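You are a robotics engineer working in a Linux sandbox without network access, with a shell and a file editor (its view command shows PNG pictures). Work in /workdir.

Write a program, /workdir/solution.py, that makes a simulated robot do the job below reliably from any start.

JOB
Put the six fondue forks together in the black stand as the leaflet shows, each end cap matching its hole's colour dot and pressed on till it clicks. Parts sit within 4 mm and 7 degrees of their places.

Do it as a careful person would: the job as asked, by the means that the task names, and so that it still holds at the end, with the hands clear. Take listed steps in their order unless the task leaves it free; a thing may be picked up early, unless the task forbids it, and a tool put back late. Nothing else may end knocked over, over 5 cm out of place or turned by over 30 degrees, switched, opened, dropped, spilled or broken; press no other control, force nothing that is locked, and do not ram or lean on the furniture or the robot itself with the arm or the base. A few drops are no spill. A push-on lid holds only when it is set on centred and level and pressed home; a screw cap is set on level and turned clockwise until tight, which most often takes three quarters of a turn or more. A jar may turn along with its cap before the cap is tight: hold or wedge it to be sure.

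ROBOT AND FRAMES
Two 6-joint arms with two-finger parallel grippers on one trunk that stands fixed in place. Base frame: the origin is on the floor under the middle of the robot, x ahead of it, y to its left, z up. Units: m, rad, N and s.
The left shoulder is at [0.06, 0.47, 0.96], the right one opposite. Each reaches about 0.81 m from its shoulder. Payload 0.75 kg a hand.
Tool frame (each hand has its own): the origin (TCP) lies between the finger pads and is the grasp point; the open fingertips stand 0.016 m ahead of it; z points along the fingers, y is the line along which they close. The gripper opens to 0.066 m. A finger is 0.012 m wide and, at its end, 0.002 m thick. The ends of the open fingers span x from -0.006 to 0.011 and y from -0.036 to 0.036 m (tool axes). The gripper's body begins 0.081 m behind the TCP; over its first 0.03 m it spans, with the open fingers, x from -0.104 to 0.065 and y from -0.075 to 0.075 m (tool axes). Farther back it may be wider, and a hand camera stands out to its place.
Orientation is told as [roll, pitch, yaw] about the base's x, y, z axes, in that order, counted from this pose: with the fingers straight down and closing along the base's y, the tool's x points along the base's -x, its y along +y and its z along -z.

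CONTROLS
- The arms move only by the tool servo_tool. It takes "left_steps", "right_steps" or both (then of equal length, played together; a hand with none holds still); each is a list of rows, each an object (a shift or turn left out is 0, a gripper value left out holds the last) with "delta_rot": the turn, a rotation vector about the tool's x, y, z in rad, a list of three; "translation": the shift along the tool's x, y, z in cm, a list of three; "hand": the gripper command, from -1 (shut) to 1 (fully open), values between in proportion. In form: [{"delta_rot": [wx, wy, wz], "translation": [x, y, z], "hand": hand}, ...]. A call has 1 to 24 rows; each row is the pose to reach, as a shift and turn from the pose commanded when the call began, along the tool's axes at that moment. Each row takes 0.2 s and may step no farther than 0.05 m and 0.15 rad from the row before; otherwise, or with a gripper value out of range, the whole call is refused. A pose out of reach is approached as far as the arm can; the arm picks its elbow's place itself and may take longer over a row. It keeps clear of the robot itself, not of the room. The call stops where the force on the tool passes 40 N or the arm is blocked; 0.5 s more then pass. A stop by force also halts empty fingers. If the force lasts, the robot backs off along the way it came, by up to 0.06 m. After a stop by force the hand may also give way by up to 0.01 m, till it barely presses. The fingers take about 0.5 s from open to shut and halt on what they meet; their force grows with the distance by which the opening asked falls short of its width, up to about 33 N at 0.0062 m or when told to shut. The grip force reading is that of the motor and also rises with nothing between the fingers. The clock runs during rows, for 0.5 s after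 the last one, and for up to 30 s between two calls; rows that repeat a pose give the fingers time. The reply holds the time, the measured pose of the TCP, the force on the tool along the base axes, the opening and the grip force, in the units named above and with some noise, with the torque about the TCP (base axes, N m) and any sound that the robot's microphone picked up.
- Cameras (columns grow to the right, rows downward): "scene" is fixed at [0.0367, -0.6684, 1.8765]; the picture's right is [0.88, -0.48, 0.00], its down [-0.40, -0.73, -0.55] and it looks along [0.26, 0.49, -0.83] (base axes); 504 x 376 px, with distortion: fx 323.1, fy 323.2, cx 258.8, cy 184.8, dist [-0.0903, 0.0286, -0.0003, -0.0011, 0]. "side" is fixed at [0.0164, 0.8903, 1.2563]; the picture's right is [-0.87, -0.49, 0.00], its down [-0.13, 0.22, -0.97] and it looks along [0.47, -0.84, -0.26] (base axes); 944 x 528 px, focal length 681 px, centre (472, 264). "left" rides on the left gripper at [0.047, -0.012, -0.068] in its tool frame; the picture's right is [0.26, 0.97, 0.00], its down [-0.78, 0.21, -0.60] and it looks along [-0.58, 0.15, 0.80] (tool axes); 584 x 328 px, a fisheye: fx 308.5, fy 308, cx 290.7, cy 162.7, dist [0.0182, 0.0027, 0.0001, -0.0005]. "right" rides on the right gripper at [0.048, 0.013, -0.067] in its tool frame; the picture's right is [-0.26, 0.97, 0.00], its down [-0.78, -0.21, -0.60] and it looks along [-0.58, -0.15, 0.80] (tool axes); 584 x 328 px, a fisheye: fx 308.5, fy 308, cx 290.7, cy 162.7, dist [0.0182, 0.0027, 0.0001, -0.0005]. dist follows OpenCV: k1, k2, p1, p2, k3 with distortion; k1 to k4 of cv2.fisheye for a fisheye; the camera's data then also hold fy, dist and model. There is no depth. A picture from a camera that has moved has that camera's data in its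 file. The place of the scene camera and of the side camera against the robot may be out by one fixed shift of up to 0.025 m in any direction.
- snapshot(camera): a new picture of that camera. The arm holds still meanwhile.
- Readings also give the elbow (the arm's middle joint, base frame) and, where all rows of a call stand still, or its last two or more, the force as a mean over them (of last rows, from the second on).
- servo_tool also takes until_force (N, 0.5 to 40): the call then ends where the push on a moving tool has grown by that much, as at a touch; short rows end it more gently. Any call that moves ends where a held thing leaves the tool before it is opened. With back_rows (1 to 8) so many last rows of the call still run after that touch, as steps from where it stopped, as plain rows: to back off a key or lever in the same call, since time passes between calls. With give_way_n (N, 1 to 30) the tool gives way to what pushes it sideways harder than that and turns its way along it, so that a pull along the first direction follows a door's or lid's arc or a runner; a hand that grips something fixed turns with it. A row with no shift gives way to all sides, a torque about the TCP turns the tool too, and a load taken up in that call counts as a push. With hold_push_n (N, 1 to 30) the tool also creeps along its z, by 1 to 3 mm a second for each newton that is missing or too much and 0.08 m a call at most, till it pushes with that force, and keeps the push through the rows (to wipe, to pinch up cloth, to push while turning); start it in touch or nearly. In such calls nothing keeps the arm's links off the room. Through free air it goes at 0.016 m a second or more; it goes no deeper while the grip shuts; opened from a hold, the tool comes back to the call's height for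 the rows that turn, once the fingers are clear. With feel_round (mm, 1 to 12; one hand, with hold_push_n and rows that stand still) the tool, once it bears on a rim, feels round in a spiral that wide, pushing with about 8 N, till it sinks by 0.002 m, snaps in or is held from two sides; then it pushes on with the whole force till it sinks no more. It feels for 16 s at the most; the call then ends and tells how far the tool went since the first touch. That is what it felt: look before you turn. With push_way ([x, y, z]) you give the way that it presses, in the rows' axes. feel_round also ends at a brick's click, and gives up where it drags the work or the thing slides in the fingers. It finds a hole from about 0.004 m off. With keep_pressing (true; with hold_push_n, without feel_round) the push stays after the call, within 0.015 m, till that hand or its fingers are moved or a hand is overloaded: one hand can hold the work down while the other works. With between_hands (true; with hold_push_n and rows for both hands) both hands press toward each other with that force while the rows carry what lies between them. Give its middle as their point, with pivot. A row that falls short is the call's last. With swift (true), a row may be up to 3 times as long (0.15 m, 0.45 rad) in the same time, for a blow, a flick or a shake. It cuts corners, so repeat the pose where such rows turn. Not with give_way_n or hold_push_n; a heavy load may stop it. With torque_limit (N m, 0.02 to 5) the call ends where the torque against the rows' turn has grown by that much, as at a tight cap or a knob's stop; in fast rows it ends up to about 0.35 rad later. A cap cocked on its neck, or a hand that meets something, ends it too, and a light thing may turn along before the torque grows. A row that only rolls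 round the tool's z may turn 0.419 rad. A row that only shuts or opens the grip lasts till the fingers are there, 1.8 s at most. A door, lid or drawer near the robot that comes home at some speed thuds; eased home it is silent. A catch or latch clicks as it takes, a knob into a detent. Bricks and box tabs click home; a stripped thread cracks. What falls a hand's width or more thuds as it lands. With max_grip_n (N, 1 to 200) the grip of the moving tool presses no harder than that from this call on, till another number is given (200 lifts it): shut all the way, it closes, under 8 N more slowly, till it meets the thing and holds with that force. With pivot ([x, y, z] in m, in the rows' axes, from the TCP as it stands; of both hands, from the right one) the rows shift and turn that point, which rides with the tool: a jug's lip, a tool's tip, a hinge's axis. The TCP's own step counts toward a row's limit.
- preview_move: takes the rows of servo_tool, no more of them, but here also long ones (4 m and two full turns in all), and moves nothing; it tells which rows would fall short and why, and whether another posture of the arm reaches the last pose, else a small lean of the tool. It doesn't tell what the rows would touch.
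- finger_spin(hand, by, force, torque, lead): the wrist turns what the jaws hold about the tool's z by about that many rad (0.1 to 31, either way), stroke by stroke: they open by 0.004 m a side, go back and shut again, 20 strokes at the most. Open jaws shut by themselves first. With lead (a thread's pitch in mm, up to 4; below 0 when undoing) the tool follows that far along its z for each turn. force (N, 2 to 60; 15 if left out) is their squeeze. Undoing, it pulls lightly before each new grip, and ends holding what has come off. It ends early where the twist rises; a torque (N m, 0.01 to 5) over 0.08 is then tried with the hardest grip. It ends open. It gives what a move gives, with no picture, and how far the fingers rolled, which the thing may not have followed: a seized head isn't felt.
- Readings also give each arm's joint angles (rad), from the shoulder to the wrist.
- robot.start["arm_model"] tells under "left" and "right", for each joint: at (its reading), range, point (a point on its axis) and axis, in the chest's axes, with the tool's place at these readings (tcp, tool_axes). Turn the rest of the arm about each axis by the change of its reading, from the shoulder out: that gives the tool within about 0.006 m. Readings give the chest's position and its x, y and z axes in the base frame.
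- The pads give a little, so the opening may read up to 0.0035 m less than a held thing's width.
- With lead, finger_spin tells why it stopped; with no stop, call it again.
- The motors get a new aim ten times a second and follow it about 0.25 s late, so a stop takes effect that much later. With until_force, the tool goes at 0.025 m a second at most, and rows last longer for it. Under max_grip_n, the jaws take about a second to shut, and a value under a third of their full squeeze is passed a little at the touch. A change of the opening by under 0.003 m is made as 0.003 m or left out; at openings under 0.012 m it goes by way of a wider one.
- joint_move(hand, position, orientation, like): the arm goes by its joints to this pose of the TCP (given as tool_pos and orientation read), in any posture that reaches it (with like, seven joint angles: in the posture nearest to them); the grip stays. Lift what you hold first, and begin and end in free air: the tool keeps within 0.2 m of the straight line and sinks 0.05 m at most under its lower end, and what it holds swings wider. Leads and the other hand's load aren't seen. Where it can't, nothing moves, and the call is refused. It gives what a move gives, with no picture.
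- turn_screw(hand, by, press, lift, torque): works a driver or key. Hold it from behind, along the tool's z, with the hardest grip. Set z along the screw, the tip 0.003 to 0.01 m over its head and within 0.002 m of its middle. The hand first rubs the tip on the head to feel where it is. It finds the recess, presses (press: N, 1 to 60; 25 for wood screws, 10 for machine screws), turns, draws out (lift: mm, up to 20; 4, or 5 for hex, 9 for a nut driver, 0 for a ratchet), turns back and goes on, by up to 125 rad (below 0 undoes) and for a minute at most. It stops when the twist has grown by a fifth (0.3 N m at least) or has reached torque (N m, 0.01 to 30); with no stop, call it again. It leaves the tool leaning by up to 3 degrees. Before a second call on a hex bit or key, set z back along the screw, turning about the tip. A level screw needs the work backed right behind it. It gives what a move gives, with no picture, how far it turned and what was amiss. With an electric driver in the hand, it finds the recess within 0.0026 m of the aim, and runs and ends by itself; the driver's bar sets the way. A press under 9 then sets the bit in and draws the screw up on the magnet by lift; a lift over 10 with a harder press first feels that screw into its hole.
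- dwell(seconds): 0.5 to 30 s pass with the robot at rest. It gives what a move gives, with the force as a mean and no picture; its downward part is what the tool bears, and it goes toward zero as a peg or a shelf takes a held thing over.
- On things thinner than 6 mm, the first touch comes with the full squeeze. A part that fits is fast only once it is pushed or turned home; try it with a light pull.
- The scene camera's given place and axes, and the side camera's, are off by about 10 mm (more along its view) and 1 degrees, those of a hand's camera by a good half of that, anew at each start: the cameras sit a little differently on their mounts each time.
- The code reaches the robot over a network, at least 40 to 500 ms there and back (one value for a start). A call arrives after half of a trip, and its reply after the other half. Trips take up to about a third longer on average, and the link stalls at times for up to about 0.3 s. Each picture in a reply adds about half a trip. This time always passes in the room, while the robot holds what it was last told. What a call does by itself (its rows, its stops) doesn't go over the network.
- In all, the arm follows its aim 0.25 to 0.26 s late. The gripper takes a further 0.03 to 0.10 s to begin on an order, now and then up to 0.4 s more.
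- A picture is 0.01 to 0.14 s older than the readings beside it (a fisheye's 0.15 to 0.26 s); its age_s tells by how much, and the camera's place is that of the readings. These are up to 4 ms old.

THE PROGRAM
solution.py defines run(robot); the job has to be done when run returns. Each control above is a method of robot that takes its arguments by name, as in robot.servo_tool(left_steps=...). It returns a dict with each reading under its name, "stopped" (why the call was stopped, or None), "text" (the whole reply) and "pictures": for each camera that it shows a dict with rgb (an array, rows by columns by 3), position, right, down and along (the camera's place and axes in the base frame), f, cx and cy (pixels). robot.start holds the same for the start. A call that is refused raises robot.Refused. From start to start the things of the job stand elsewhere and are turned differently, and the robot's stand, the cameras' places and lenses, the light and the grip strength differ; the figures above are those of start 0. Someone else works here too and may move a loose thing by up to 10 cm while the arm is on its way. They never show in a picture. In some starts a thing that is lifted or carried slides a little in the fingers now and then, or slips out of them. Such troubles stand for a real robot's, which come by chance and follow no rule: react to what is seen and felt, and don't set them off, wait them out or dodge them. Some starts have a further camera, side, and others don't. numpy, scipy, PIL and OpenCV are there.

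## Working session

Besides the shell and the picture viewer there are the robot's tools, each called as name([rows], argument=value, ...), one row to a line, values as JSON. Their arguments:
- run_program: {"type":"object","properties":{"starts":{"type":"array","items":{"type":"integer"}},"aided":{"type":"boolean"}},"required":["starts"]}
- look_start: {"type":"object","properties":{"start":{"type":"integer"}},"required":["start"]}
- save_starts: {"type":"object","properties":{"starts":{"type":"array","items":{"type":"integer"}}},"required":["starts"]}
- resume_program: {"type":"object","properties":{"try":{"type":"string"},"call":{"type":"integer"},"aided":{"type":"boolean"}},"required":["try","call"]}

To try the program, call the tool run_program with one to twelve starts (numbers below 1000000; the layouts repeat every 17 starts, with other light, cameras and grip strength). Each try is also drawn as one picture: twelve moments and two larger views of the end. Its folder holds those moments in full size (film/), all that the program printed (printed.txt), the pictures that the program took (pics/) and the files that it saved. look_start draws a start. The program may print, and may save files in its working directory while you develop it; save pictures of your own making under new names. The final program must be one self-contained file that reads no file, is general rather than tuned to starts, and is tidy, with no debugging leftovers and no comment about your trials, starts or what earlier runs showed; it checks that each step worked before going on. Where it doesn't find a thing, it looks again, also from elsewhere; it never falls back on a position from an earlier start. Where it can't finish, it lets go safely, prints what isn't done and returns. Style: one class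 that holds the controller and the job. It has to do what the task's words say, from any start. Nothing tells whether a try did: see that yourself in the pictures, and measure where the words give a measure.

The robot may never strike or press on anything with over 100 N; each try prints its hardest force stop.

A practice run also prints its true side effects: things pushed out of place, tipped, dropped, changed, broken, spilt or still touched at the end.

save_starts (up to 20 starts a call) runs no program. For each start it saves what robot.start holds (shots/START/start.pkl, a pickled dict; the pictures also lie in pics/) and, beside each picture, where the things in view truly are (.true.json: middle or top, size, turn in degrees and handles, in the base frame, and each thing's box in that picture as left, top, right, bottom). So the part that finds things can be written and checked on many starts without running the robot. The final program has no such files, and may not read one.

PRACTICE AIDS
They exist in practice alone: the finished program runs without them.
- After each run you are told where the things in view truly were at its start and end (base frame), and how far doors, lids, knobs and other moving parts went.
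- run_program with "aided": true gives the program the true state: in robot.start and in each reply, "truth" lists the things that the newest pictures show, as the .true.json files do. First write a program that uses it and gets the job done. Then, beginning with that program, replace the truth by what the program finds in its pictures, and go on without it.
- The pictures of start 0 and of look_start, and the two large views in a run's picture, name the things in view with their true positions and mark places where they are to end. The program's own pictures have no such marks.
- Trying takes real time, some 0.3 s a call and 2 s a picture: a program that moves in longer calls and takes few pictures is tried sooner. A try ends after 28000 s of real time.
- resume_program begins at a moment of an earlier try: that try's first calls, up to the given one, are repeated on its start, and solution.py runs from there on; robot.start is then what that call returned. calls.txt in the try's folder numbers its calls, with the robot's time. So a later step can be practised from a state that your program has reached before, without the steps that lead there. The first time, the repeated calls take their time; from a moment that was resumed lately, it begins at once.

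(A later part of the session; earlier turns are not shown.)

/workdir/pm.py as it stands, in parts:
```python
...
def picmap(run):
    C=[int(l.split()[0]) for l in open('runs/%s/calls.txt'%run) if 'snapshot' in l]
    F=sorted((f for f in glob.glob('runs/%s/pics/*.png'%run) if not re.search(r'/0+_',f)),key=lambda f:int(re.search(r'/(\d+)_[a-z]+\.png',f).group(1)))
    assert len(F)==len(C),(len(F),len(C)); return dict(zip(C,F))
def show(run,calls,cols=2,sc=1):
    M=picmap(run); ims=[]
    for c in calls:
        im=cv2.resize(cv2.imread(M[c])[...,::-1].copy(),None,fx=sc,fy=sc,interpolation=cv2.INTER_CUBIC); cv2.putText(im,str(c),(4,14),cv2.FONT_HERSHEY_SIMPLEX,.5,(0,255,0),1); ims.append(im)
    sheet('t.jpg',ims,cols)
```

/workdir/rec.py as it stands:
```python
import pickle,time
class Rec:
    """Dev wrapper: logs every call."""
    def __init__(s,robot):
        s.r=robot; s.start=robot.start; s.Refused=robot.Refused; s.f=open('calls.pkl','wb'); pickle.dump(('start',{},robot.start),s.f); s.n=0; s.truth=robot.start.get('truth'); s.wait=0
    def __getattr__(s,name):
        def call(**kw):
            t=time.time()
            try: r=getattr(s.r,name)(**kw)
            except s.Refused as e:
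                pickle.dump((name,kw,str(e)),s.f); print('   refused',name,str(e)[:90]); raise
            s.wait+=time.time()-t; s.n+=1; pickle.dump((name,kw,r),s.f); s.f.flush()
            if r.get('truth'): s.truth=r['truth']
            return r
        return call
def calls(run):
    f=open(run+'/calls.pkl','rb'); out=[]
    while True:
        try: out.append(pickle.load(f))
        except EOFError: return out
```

View /workdir/runs/035_start118/film.png

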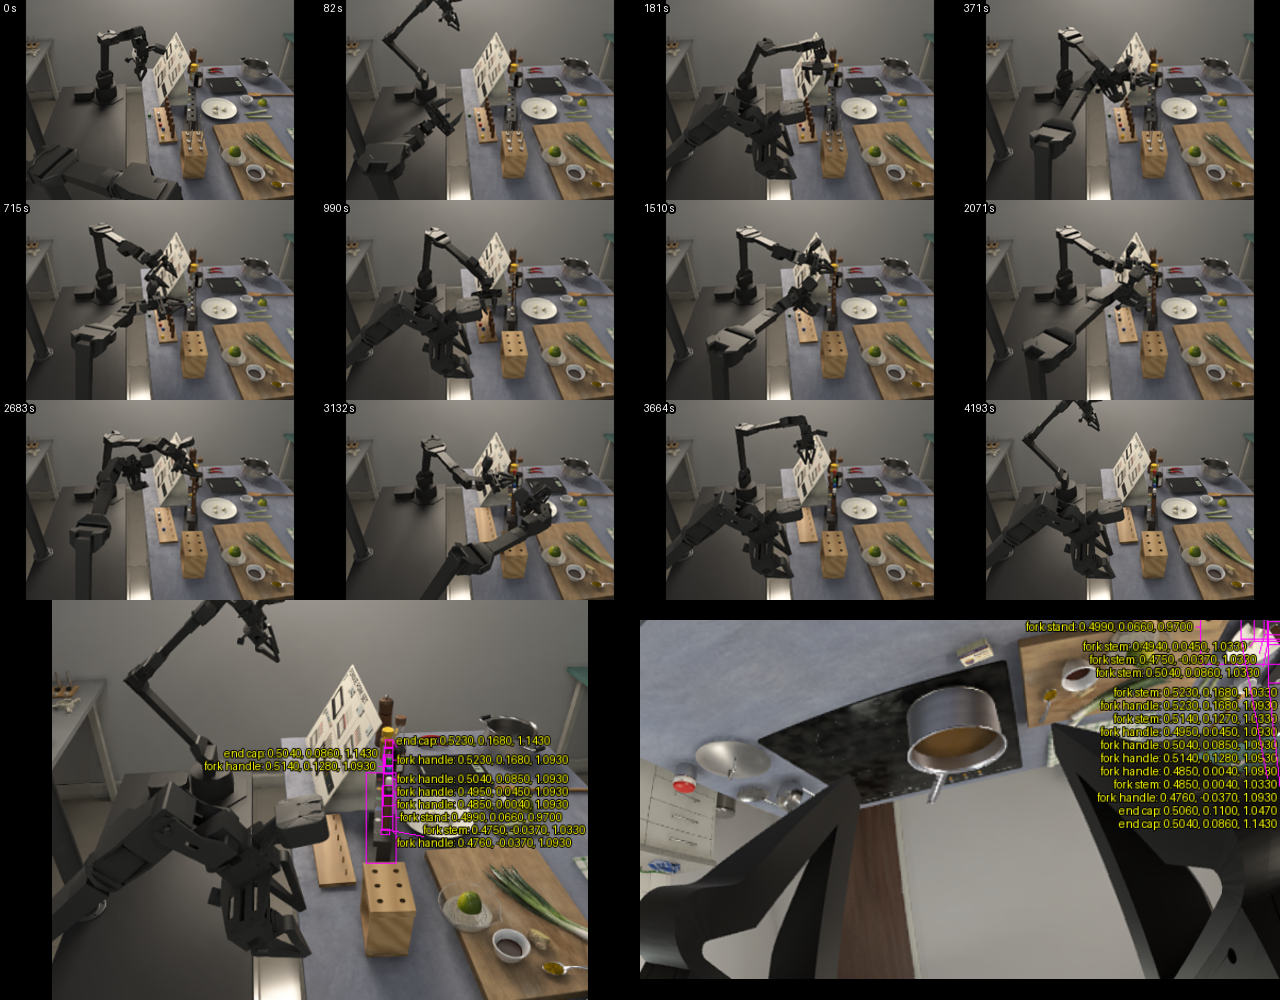

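```bash
cd /workdir && awk 'NF>4' runs/035_start118/calls.txt | cut -c1-260 | head -20; ls runs/035_start118/pics | head -6; cat pm.py; cat stub_full.py; cat devjob.py; cat ld.py
```

```text
000_left.json
000_left.png
000_right.json
000_right.png
000_scene.json
000_scene.png
import glob,re,json,cv2,numpy as np
from dvtools import sheet
def picmap(run):
    C=[int(l.split()[0]) for l in open('runs/%s/calls.txt'%run) if 'snapshot' in l]
    F=sorted((f for f in glob.glob('runs/%s/pics/*.png'%run) if not re.search(r'/0+_',f)),key=lambda f:int(re.search(r'/(\d+)_[a-z]+\.png',f).group(1)))
    assert len(F)==len(C),(len(F),len(C)); return dict(zip(C,F))
def show(run,calls,cols=2,sc=1):
    M=picmap(run); ims=[]
    for c in calls:
        im=cv2.resize(cv2.imread(M[c])[...,::-1].copy(),None,fx=sc,fy=sc,interpolation=cv2.INTER_CUBIC); cv2.putText(im,str(c),(4,14),cv2.FONT_HERSHEY_SIMPLEX,.5,(0,255,0),1); ims.append(im)
    sheet('t.jpg',ims,cols)
import sys; sys.path.insert(0,'/workdir')
import os; os.environ['OMP_NUM_THREADS']='1'; os.environ['OPENBLAS_NUM_THREADS']='1'
from devjob import *
import traceback
def run(robot):
    job=Dev(robot)
    try: job.run()
    except Exception: print(traceback.format_exc()[-500:])
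    print(job.stamp())
import sys,time,pickle,copy
from job import *
import job as J
from dvtools import *
from rec import *
def strip(v):
    v=copy.copy(v); v.fields={}; v.slopes=None; return v
class Dev(ForkJob):
    k=0; w=0; lazy=False
    def log(s,*a):
        print(*a,file=s.lf,flush=True)
    def __init__(s,robot):
        cv2.setNumThreads(1); s.t0=time.time(); s.lf=open('log.txt','w'); super().__init__(Rec(robot))
    def dump(s,name,**kw):
        d={k:v for k,v in vars(s).items() if k not in('robot','lf','snap','failures')}
        def st(x): return [st(y) for y in x] if isinstance(x,list) else strip(x) if hasattr(x,'slopes') else x
        pickle.dump((d,{k:st(v) for k,v in kw.items()}),open(name+'.pkl','wb'))
    def save(s,name):
        s.dump(name); s.log('SAVED',name,'after call',s.robot.n)
    @classmethod
    def resume(cls,robot,f):
        s=cls.__new__(cls); vars(s).update(pickle.load(open(f,'rb'))[0]); cv2.setNumThreads(1); vars(s).setdefault('rack_home',None); vars(s).setdefault('searches',0); vars(s).setdefault('wood',np.array([.24,.25,1.3]))
        s.t0=time.time(); s.lf=open('log.txt','w'); s.robot=Rec(robot); s.failures=(RuntimeError,robot.Refused); return s
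    def stamp(s): return '[%d c%d %ds/%ds]'%(s.k,s.robot.n,s.robot.wait,time.time()-s.t0)
    def truth_err(s,thing):
        T=s.robot.truth
        if not T or thing.kind not in PARTS: return ''
        nm={'stem':'fork stem','handle':'fork handle','cap':'end cap'}[thing.kind]; S=[t for t in T if t['name']=='fork stand']
        if S: s.ts=frame((*S[0]['centre'][:2],.9),S[0]['yaw']*DEG*Z)
        c=carry(s.ts@inv(s.stand.pose)@thing.pose,PARTS[thing.kind].middle*Z); C=[t for t in T if t['name']==nm]
        if not C: return ''
        t=min(C,key=lambda t:norm(c-t['centre'])); return 'true-est %s tilt %s'%(((t['centre']-c)*1000).round(1),t['tilt']) if norm(c-t['centre'])<.03 else ''
    def survey(s):
        views=super().survey(); T=[t for t in s.things if len(t.shape.outline)]
        sheet('survey.jpg',[overlay(v,T,s.things,1,text='%.2f'%v.quality) for v in views],3); s.dump('survey',views=views)
        s.log(s.stamp(),'survey',[round(float(v.quality),2) for v in views],[(t.kind,round(float(t.quality),2)) for t in s.things if hasattr(t,'quality')])
        for h,a in s.arms.items(): s.log(h,a.offset/DEG)
        S=[t for t in s.robot.start.get('truth',[]) if t['name']=='fork stand']
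        if S: s.ts=frame((*S[0]['centre'][:2],.9),S[0]['yaw']*DEG*Z)
        return views
    def plan(s,kind):
        m=super().plan(kind)
        if m is None: s.log('NO PLAN'); return m
        g=m.take
        s.log(s.stamp(),'PLAN',kind,m.hand,m.part.name,(place(m.part.pose)*1000).round(),'->',m.goal if np.ndim(m.goal)==0 else place(m.goal),'ease %.2f tilt %.0f h %.0f'%(m.ease,np.arcsin(-g[2,2])/DEG,carry(g,PAD)[2]*1000)); return m
    def spot(s,hand,part,shift):
        s.k+=1; snap=s.snap; V=[]; mid=lambda t:carry(t.pose,PARTS[t.kind].middle*Z if t.kind in PARTS else ZERO); p=mid(part).copy()
        def snap2(h):
            v=snap(h); V.append(v); s.dump('%03d_spot'%s.k,view=v,part=part,hand=hand,shift=shift); return v
        s.snap=snap2
        try: r=super().spot(hand,part,shift)
        finally: del s.snap
        s.log(s.stamp(),' spot',part.kind,'q %.2f moved'%part.quality,((mid(part)-p)*1000).round(1),'FAIL' if part.quality<.4 else '',s.truth_err(part),s.hole_for(V,part) if part.kind=='cap' else '')
        sheet('%03d_spot.jpg'%s.k,[overlay(V[0],[t for t in s.things if len(t.shape.outline)],s.things,2)],1); return r
    def identify(s,views,kind,poses):
        s.k+=1; s.dump('%03d_find'%s.k,views=views,kind=kind,poses=poses); r=super().identify(views,kind,poses)
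        s.log(s.stamp(),' identify',len(views),'%.2f'%views[-1].quality,[('%.2f'%p.quality,(middle_of(p)*1000).round().astype(int).tolist(),'L' if is_fallen(p) else '',s.hole_for(views,p) if kind=='cap' else '') for p in r])
        sheet('%03d_find.jpg'%s.k,[overlay(views[-1],r,s.things,2)],1); return r
    def keep(s,part,seats):
        s.log('    keep',part.name,(middle_of(part)*1000).round(),'axis',part.pose[:3,2],getattr(part,'hole',''),s.truth_err(part)); super().keep(part,seats)
    def press(s,hand,point,target,forces):
        if s.lazy and s.arms[hand].held and s.move.goal%2==0: forces=forces[:1]
        z=carry(s.tool(hand),point)[2]; n=s.robot.n; super().press(hand,point,target,forces)
        s.log('    press',s.clicked,'F',forces[max(0,s.robot.n-n-1)],'off',((carry(s.tool(hand),point)-target)*1000).round(1),'from %.1f'%((z-target[2])*1000),s.reading[hand+'_wrist_force'])
    def work_on(s,kind):
        s.w+=1; s.dump('w%02d'%s.w); s.log('w%02d call %d'%(s.w,s.robot.n))
        try: super().work_on(kind)
        except RuntimeError as e: s.log('    TROUBLE',e); raise
    def settle(s,hand,goal,point,tol):
        n=s.robot.n; e0=(carry(s.tool(hand),point)-carry(goal,point))*1000; super().settle(hand,goal,point,tol)
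        s.log('    settle',e0.round(1),'->',((carry(s.tool(hand),point)-carry(goal,point))*1000).round(1),'ang %.2f'%(norm(twist(goal@inv(s.tool(hand)))[3:])/DEG),'n',s.robot.n-n)
    def set_opening(s,hand,w):
        super().set_opening(hand,w)
        if w==0: s.log('    grip %.1f mm %.0f N'%(s.opening(hand)*1000,s.reading[hand+'_gripper_force']))
    def measure(s,hand,hole,views):
        s.k+=1; arm=s.arms[hand]; part=arm.held; before=s.offset_from(hand,s.seat(part.kind,hole)); snap=s.snap
        def snap2(h):
            v=snap(h); s.dump('%03d_meas'%s.k,hand=hand,hole=hole,views=views,own=v); return v
        s.snap=snap2
        try: own=super().measure(hand,hole,views)
        finally: del s.snap
        seat=s.seat(part.kind,hole); K=PARTS[part.kind]; mouth=carry(seat,(K.depth+K.end)*Z); V=views+[own]
        s.log(s.stamp(),' meas q',np.array([agreement([v],[part],s.things) for v in V]),'off',(before*1000).round(1),'->',(s.offset_from(hand,seat)*1000).round(1),'tilt %.1f seat %.1f'%(np.arccos(part.pose[2,2])/DEG,np.arccos(min(1,seat[2,2]))/DEG),
              'eyes',[(int(norm(place(v.pose)-mouth)*1000),int(np.arctan2(*(mouth-place(v.pose))[1::-1])/DEG),int(np.arcsin(unit(place(v.pose)-mouth)[2])/DEG)) for v in V],s.truth_err(part))
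        T=[t for t in s.things if len(t.shape.outline)]
        sheet('%03d_meas.jpg'%s.k,[overlay(v,T,s.things,3,carry(part.pose,(K.end+K.middle)/2*Z) if v is not own else carry(s.tool(hand),PAD),(100,110)) for v in V],3); return own
    def lower(s,hand,seat,height,pace):
        r=super().lower(hand,seat,height,pace); s.log('    lower to %.0f:'%(height*1000),(s.offset_from(hand,seat)*1000).round(1),'F',s.reading[hand+'_wrist_force'],'w %.1f'%(s.opening(hand)*1000)); return r
    def take_reply(s,reply):
        extra=[k for k in reply if not k.startswith(('left','right','chest')) and k not in('time_s','stopped','text','pictures','truth','stops so far','head pan, tilt')]
        for t in reply.get('truth') or []: pass
        if extra or reply['stopped']: s.log('    !!',reply['stopped'],{k:reply[k] for k in extra})
        super().take_reply(reply)
class Dropper(Dev):
    """Lets go of chosen parts on their way, to try the recovery."""
    def put(s,move):
        kind=move.part.kind; hand=move.hand; n=6-len(s.open_holes(kind))
        if (kind,n) in s.drops:
            share=s.drops.pop((kind,n)); K=PARTS[kind]
            above=frame((K.depth+HOVER)*Z)@s.seat(kind,move.goal)@move.put
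            path=[s.joints(hand)]+s.route(hand,joints_for(hand,above)); t=share*(len(path)-1); i=min(int(t),len(path)-2)
            s.follow(hand,path[1:i+1]+[path[i]+(t-i)*(path[i+1]-path[i])],0.025,1)
            s.log('    DROP',kind,'at',(middle_of(move.part)*1000).round(),'share',share)
            s.set_opening(hand,K.width+6*MM); s.take_reply(s.robot.dwell(seconds=1.5)); s.set_opening(hand,0)
            raise RuntimeError('test drop')
        super().put(move)
    def find_parts(s,kind):
        try: super().find_parts(kind)
        finally:
            nm={'stem':'fork stem','handle':'fork handle','cap':'end cap'}[kind]
            s.log('    TRUTH',[(t['centre'],t['tilt']) for t in s.robot.truth or [] if t['name']==nm and (t['tilt']>8 or kind=='cap')])
from dv import *
from devjob import Dev
from rec import calls
def load(f):
    d,kw=pickle.load(open(f,'rb')); j=ForkJob.__new__(ForkJob); vars(j).update(d); vars(j).setdefault('rack_home',None); vars(j).setdefault('searches',0)
    import job as J
    def fix(t):
        if t.kind in PARTS: t.shape=PARTS[t.kind].shape
        elif t.kind in('stand','rack','board','leaflet','finger','gripper'): t.shape=getattr(J,t.kind.upper())
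    for t in j.things+[kw[k] for k in kw if k=='part']: fix(t)
    for v in kw.values():
        for w in (v if isinstance(v,list) else [v]):
            if hasattr(w,'rgb'): revive([w])
    return j,Record(**kw)
def same(j,part): return [t for t in j.things if t.name==part.name][0]
```

```bash
cd /workdir && python3 - <<'E'
from pm import *
M=picmap('035_start118')
L=[l.split() for l in open('runs/035_start118/calls.txt')]
s=''
for l in L:
    n=int(l[0])
    if 560<n<1330:
        if l[3]=='snapshot': s+=' [%d%s@%d] '%(n,M[n].split('_')[-1][0].upper(),float(l[1]))
        else: s+={'joint_move':'j','servo_tool':'s','dwell':''}[l[3]]
print(s)
E
ls runs/035_start118/film; cat rec.py
```

```text
jjsssssss [571R@1418] s [574R@1427] ss [578R@1440]  [580L@1443] sjjssss [589R@1462] s [592R@1468] s [595R@1474]  [597L@1476] sjjjsssjsssjssss [615R@1512] ss [619R@1526] ss [623R@1539]  [625L@1542] sjsssjjjsssjjssss [644R@1580] ss [648R@1592] sss [653R@1609]  [655L@1612] sjjsssjjjsssjjjjssss [677R@1656] s [680R@1661] s [683R@1667]  [685L@1669] sjjsssjsssssss [701R@1703] s [704R@1708] s [707R@1714]  [709L@1716] sjjjjjjsssjsssjssssssssjjs [737R@1780] s [740R@1787] s [743R@1792]  [745L@1795] sssss [752R@1812] ss [756R@1826] s [759R@1831]  [761L@1834] sjjssssssjjsssss [779R@1881] ss [783R@1894] s [786R@1899]  [788L@1902] sjjsssjjsssjssss [806R@1939] s [809R@1944] s [812R@1950]  [814L@1953] sjsssjjjsssjjjjjssss [836R@1996] ss [840R@2006] ss [844R@2018]  [846L@2021] sssssssssss [859R@2053] ss [863R@2064] ss [867R@2075]  [869L@2078] sjjjjsssjjjjsssjsssssjssjs [897R@2146] s [900R@2152] s [903R@2157]  [905L@2160] sssss [912R@2176] s [915R@2181] sss [920R@2201]  [922L@2204] sjjjjjjjsssjsssjjjjssssss [949R@2261] s [952R@2266] s [955R@2270]  [957L@2273] sjjjjsssjsssjjssss [977R@2312] s [980R@2317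] s [983R@2322]  [985L@2325] sjjsssjsssjssss [1002R@2362] ssj [1007R@2377] s [1010R@2385]  [1012L@2387] sjjjjjsssjjssssssss [1033R@2434] ss [1037R@2444] ss [1041R@2458]  [1043L@2460] ssssssssssss [1057R@2501] s [1060R@2510] ss [1064R@2524]  [1066L@2526] sjjssss [1075R@2547] s [1078R@2553] ss [1082R@2565]  [1084L@2568] sjsssjjjjjsssjsssssssssssss [1113L@2637] sjjjsssss [1124R@2663] s [1127R@2672] ss [1131R@2684]  [1133L@2687] sjjssssssssj [1147L@2724] sjssss [1155R@2742] ss [1159R@2753] ss [1163R@2767]  [1165L@2769] sjsssssssssss [1180L@2808] sjjsssss [1190R@2831] s [1193R@2838] ss [1197R@2853]  [1199L@2855] sjjjssssssssss [1215R@2892] sjjjssssss [1227L@2921] s [1230L@2928] s [1233L@2933]  [1235R@2936] sjjjjsssssssssss [1253L@2973] sssjssssss [1265L@2998] sssjsssssssssssss [1284L@3038] s [1287L@3046] ssj [1292L@3064] sjjjjjjjjssssjss [1310R@3101] s [1313R@3108] s [1316R@3115]  [1318L@3118] sjjjjjjjsss
00_0s.png
01_82s.png
02_181s.png
03_371s.png
04_715s.png
05_990s.png
06_1510s.png
07_2071s.png
08_2683s.png
09_3132s.png
10_3664s.png
11_4193s.png
import pickle,time
class Rec:
    """Dev wrapper: logs every call."""
    def __init__(s,robot):
        s.r=robot; s.start=robot.start; s.Refused=robot.Refused; s.f=open('calls.pkl','wb'); pickle.dump(('start',{},robot.start),s.f); s.n=0; s.truth=robot.start.get('truth'); s.wait=0
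    def __getattr__(s,name):
        def call(**kw):
            t=time.time()
            try: r=getattr(s.r,name)(**kw)
            except s.Refused as e:
                pickle.dump((name,kw,str(e)),s.f); print('   refused',name,str(e)[:90]); raise
            s.wait+=time.time()-t; s.n+=1; pickle.dump((name,kw,r),s.f); s.f.flush()
            if r.get('truth'): s.truth=r['truth']
            return r
        return call
def calls(run):
    f=open(run+'/calls.pkl','rb'); out=[]
    while True:
        try: out.append(pickle.load(f))
        except EOFError: return out
```

```bash
cd /workdir && python3 - <<'E'
from pm import *
M=picmap('035_start118')
L=[l.split() for l in open('runs/035_start118/calls.txt')]
s=''
for l in L:
    n=int(l[0])
    if 90<n<572:
        if l[3]=='snapshot': s+=' [%d%s] '%(n,M[n].split('_')[-1][0].upper())
        else: s+={'joint_move':'j','servo_tool':'s','dwell':''}[l[3]]
print(s)
show('035_start118',[571,574,578,580,589,592,595,597],2,1.4)
E
```

```text
s [93R] s [96R]  [98L] sjssssss [108L] sss [113L] sjjssss [122R] ss [126R] ss [130R]  [132L] sjssssss [142L] sssj [148R] sjsssss [157L] s [160L] ss [164L]  [166R] sjjjssssss [178R] sss [183R] sjjssss [192L] s [195L] s [198L]  [200R] sjssssss [210R] sssj [216R] sjssss [224L] s [227L] s [230L]  [232R] sjjjjssssss [245R] sssj [251R] sjjssss [260L] ss [264L] ss [268L]  [270R] sjssssss [280R] sss [285L] sjjjsssss [296R] s [299R] ss [303R]  [305L] sjjssssss [316L] sss [321L] sjjjssss [331R] s [334R] ss [338R]  [340L] sjjjssssss [352L] sssj [358L] sjsssss [367R] s [370R] ss [374R]  [376L] sjjjjjjjssssss [392L] sss [397L] sjjsssss [407R] s [410R] ss [414R]  [416L] sjjjjjjjssssss [432L] sss [437L] sjjsssss [447R] s [450R] ss [454R]  [456L] sjjjssssss [468L] sss [473R] sjjsssss [483L] s [486L]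 s [489L]  [491R] sjjjjssssss [504R] ss [508L] s [511L] sss [516R] sssj [522L] sjjjsssss [533R] s [536R] ss [540R]  [542L] sjsssssssssss [557L] sjjjjsssssss [571R] 
```

View /workdir/t.jpg

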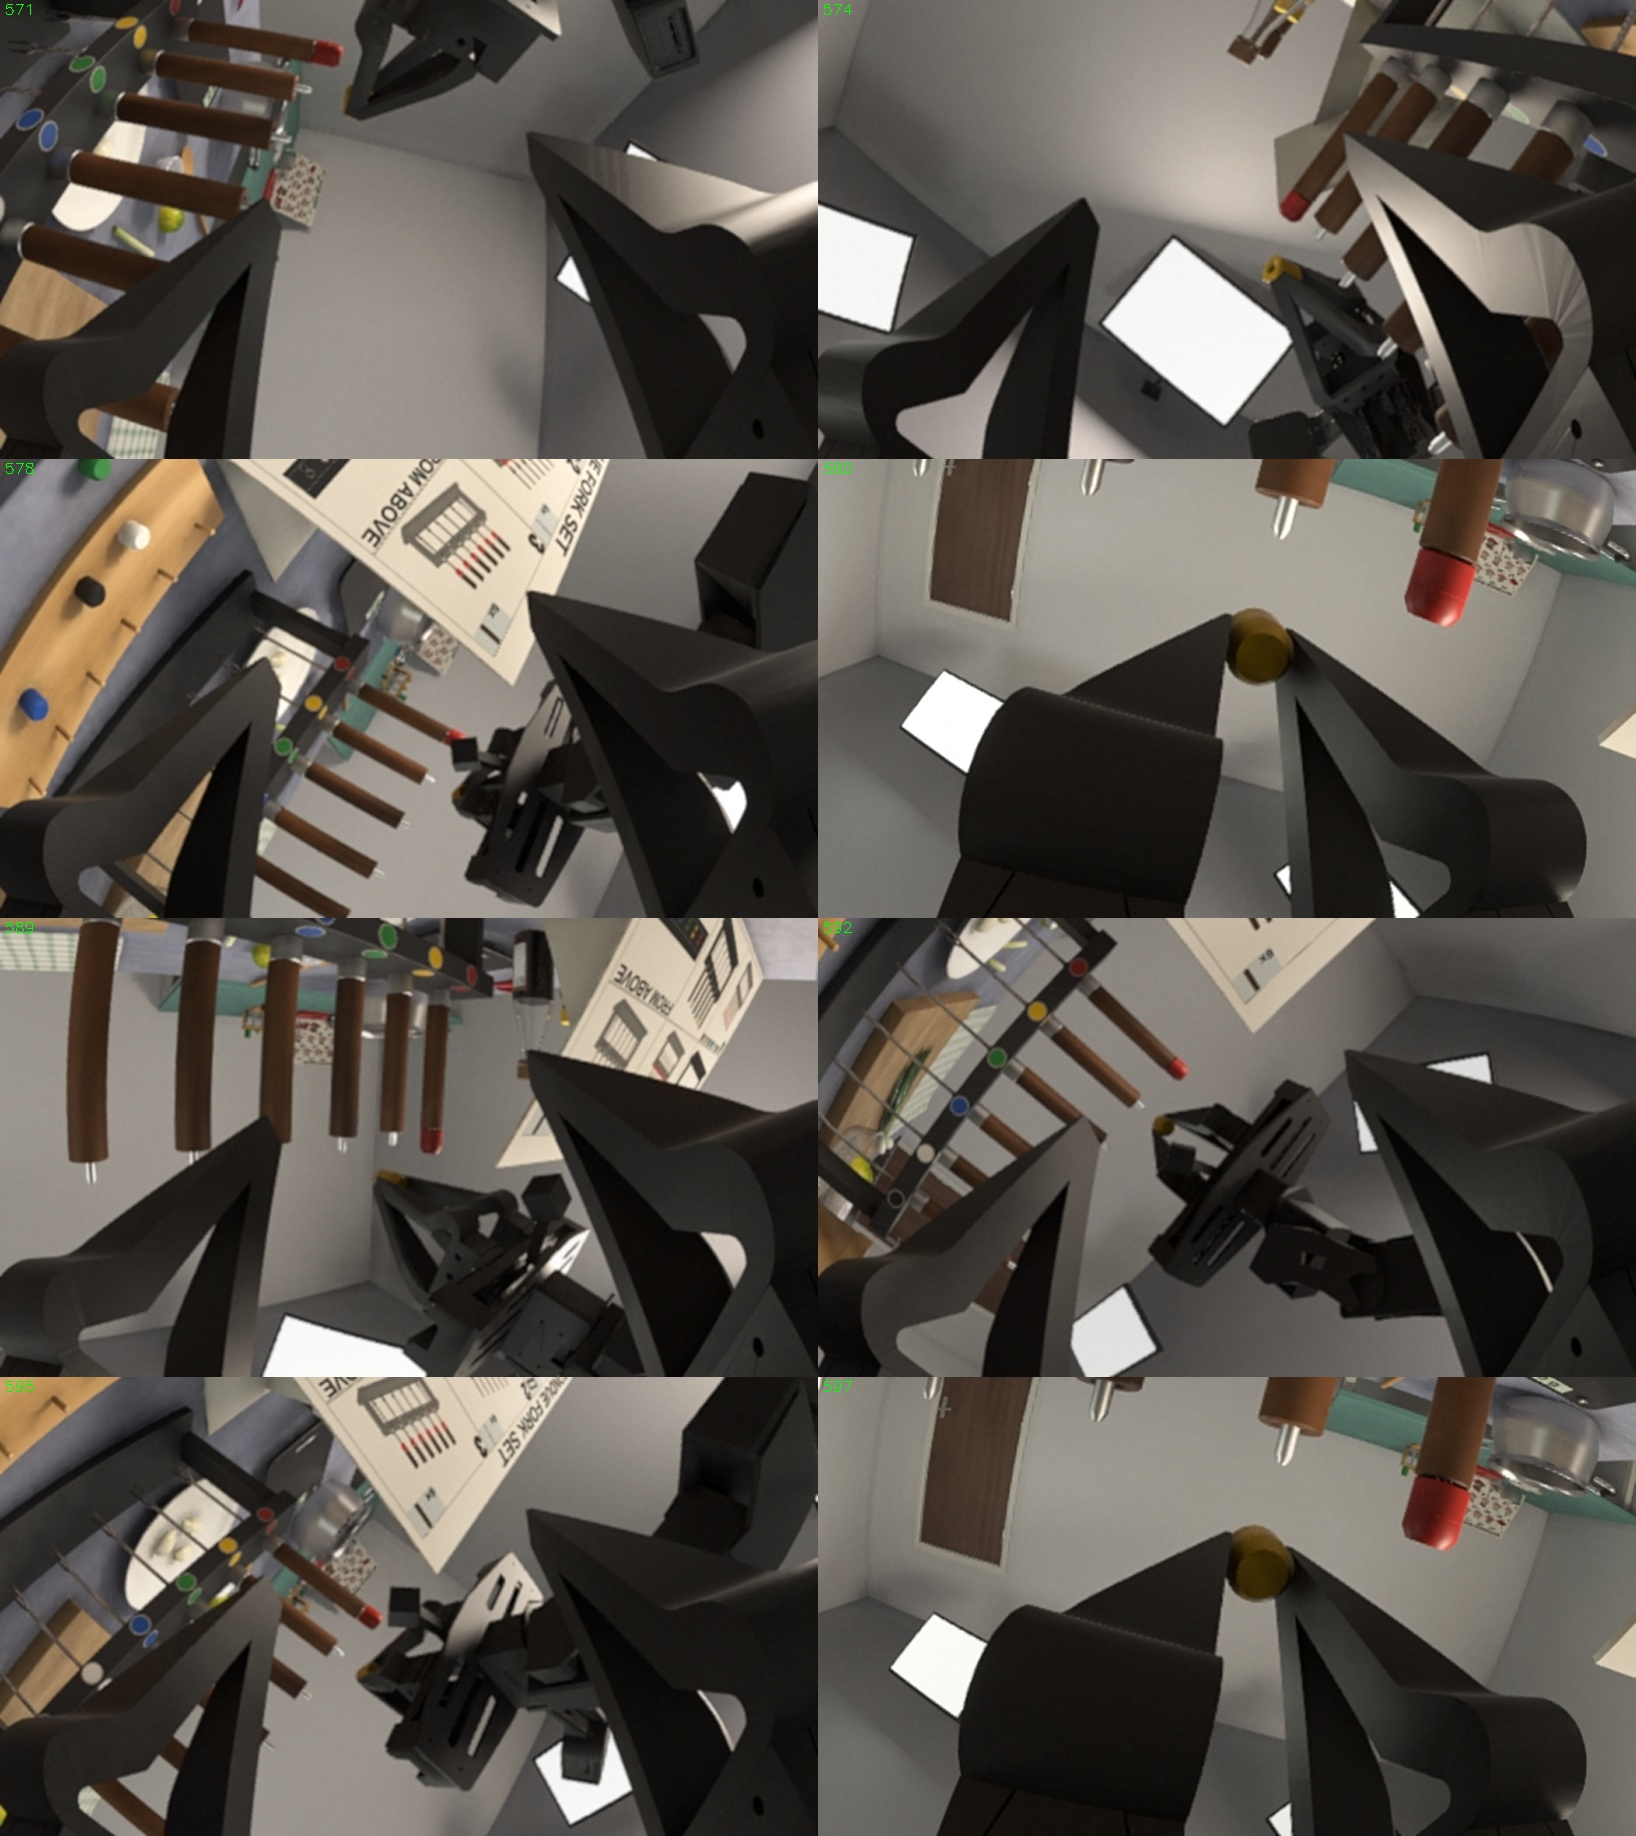

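```bash
cd /workdir && python3 - <<'E'
from pm import *
show('035_start118',[522,542,557,580,625,655,709,745,761,869],2,1.3)
E
```

```text
(no output)
```

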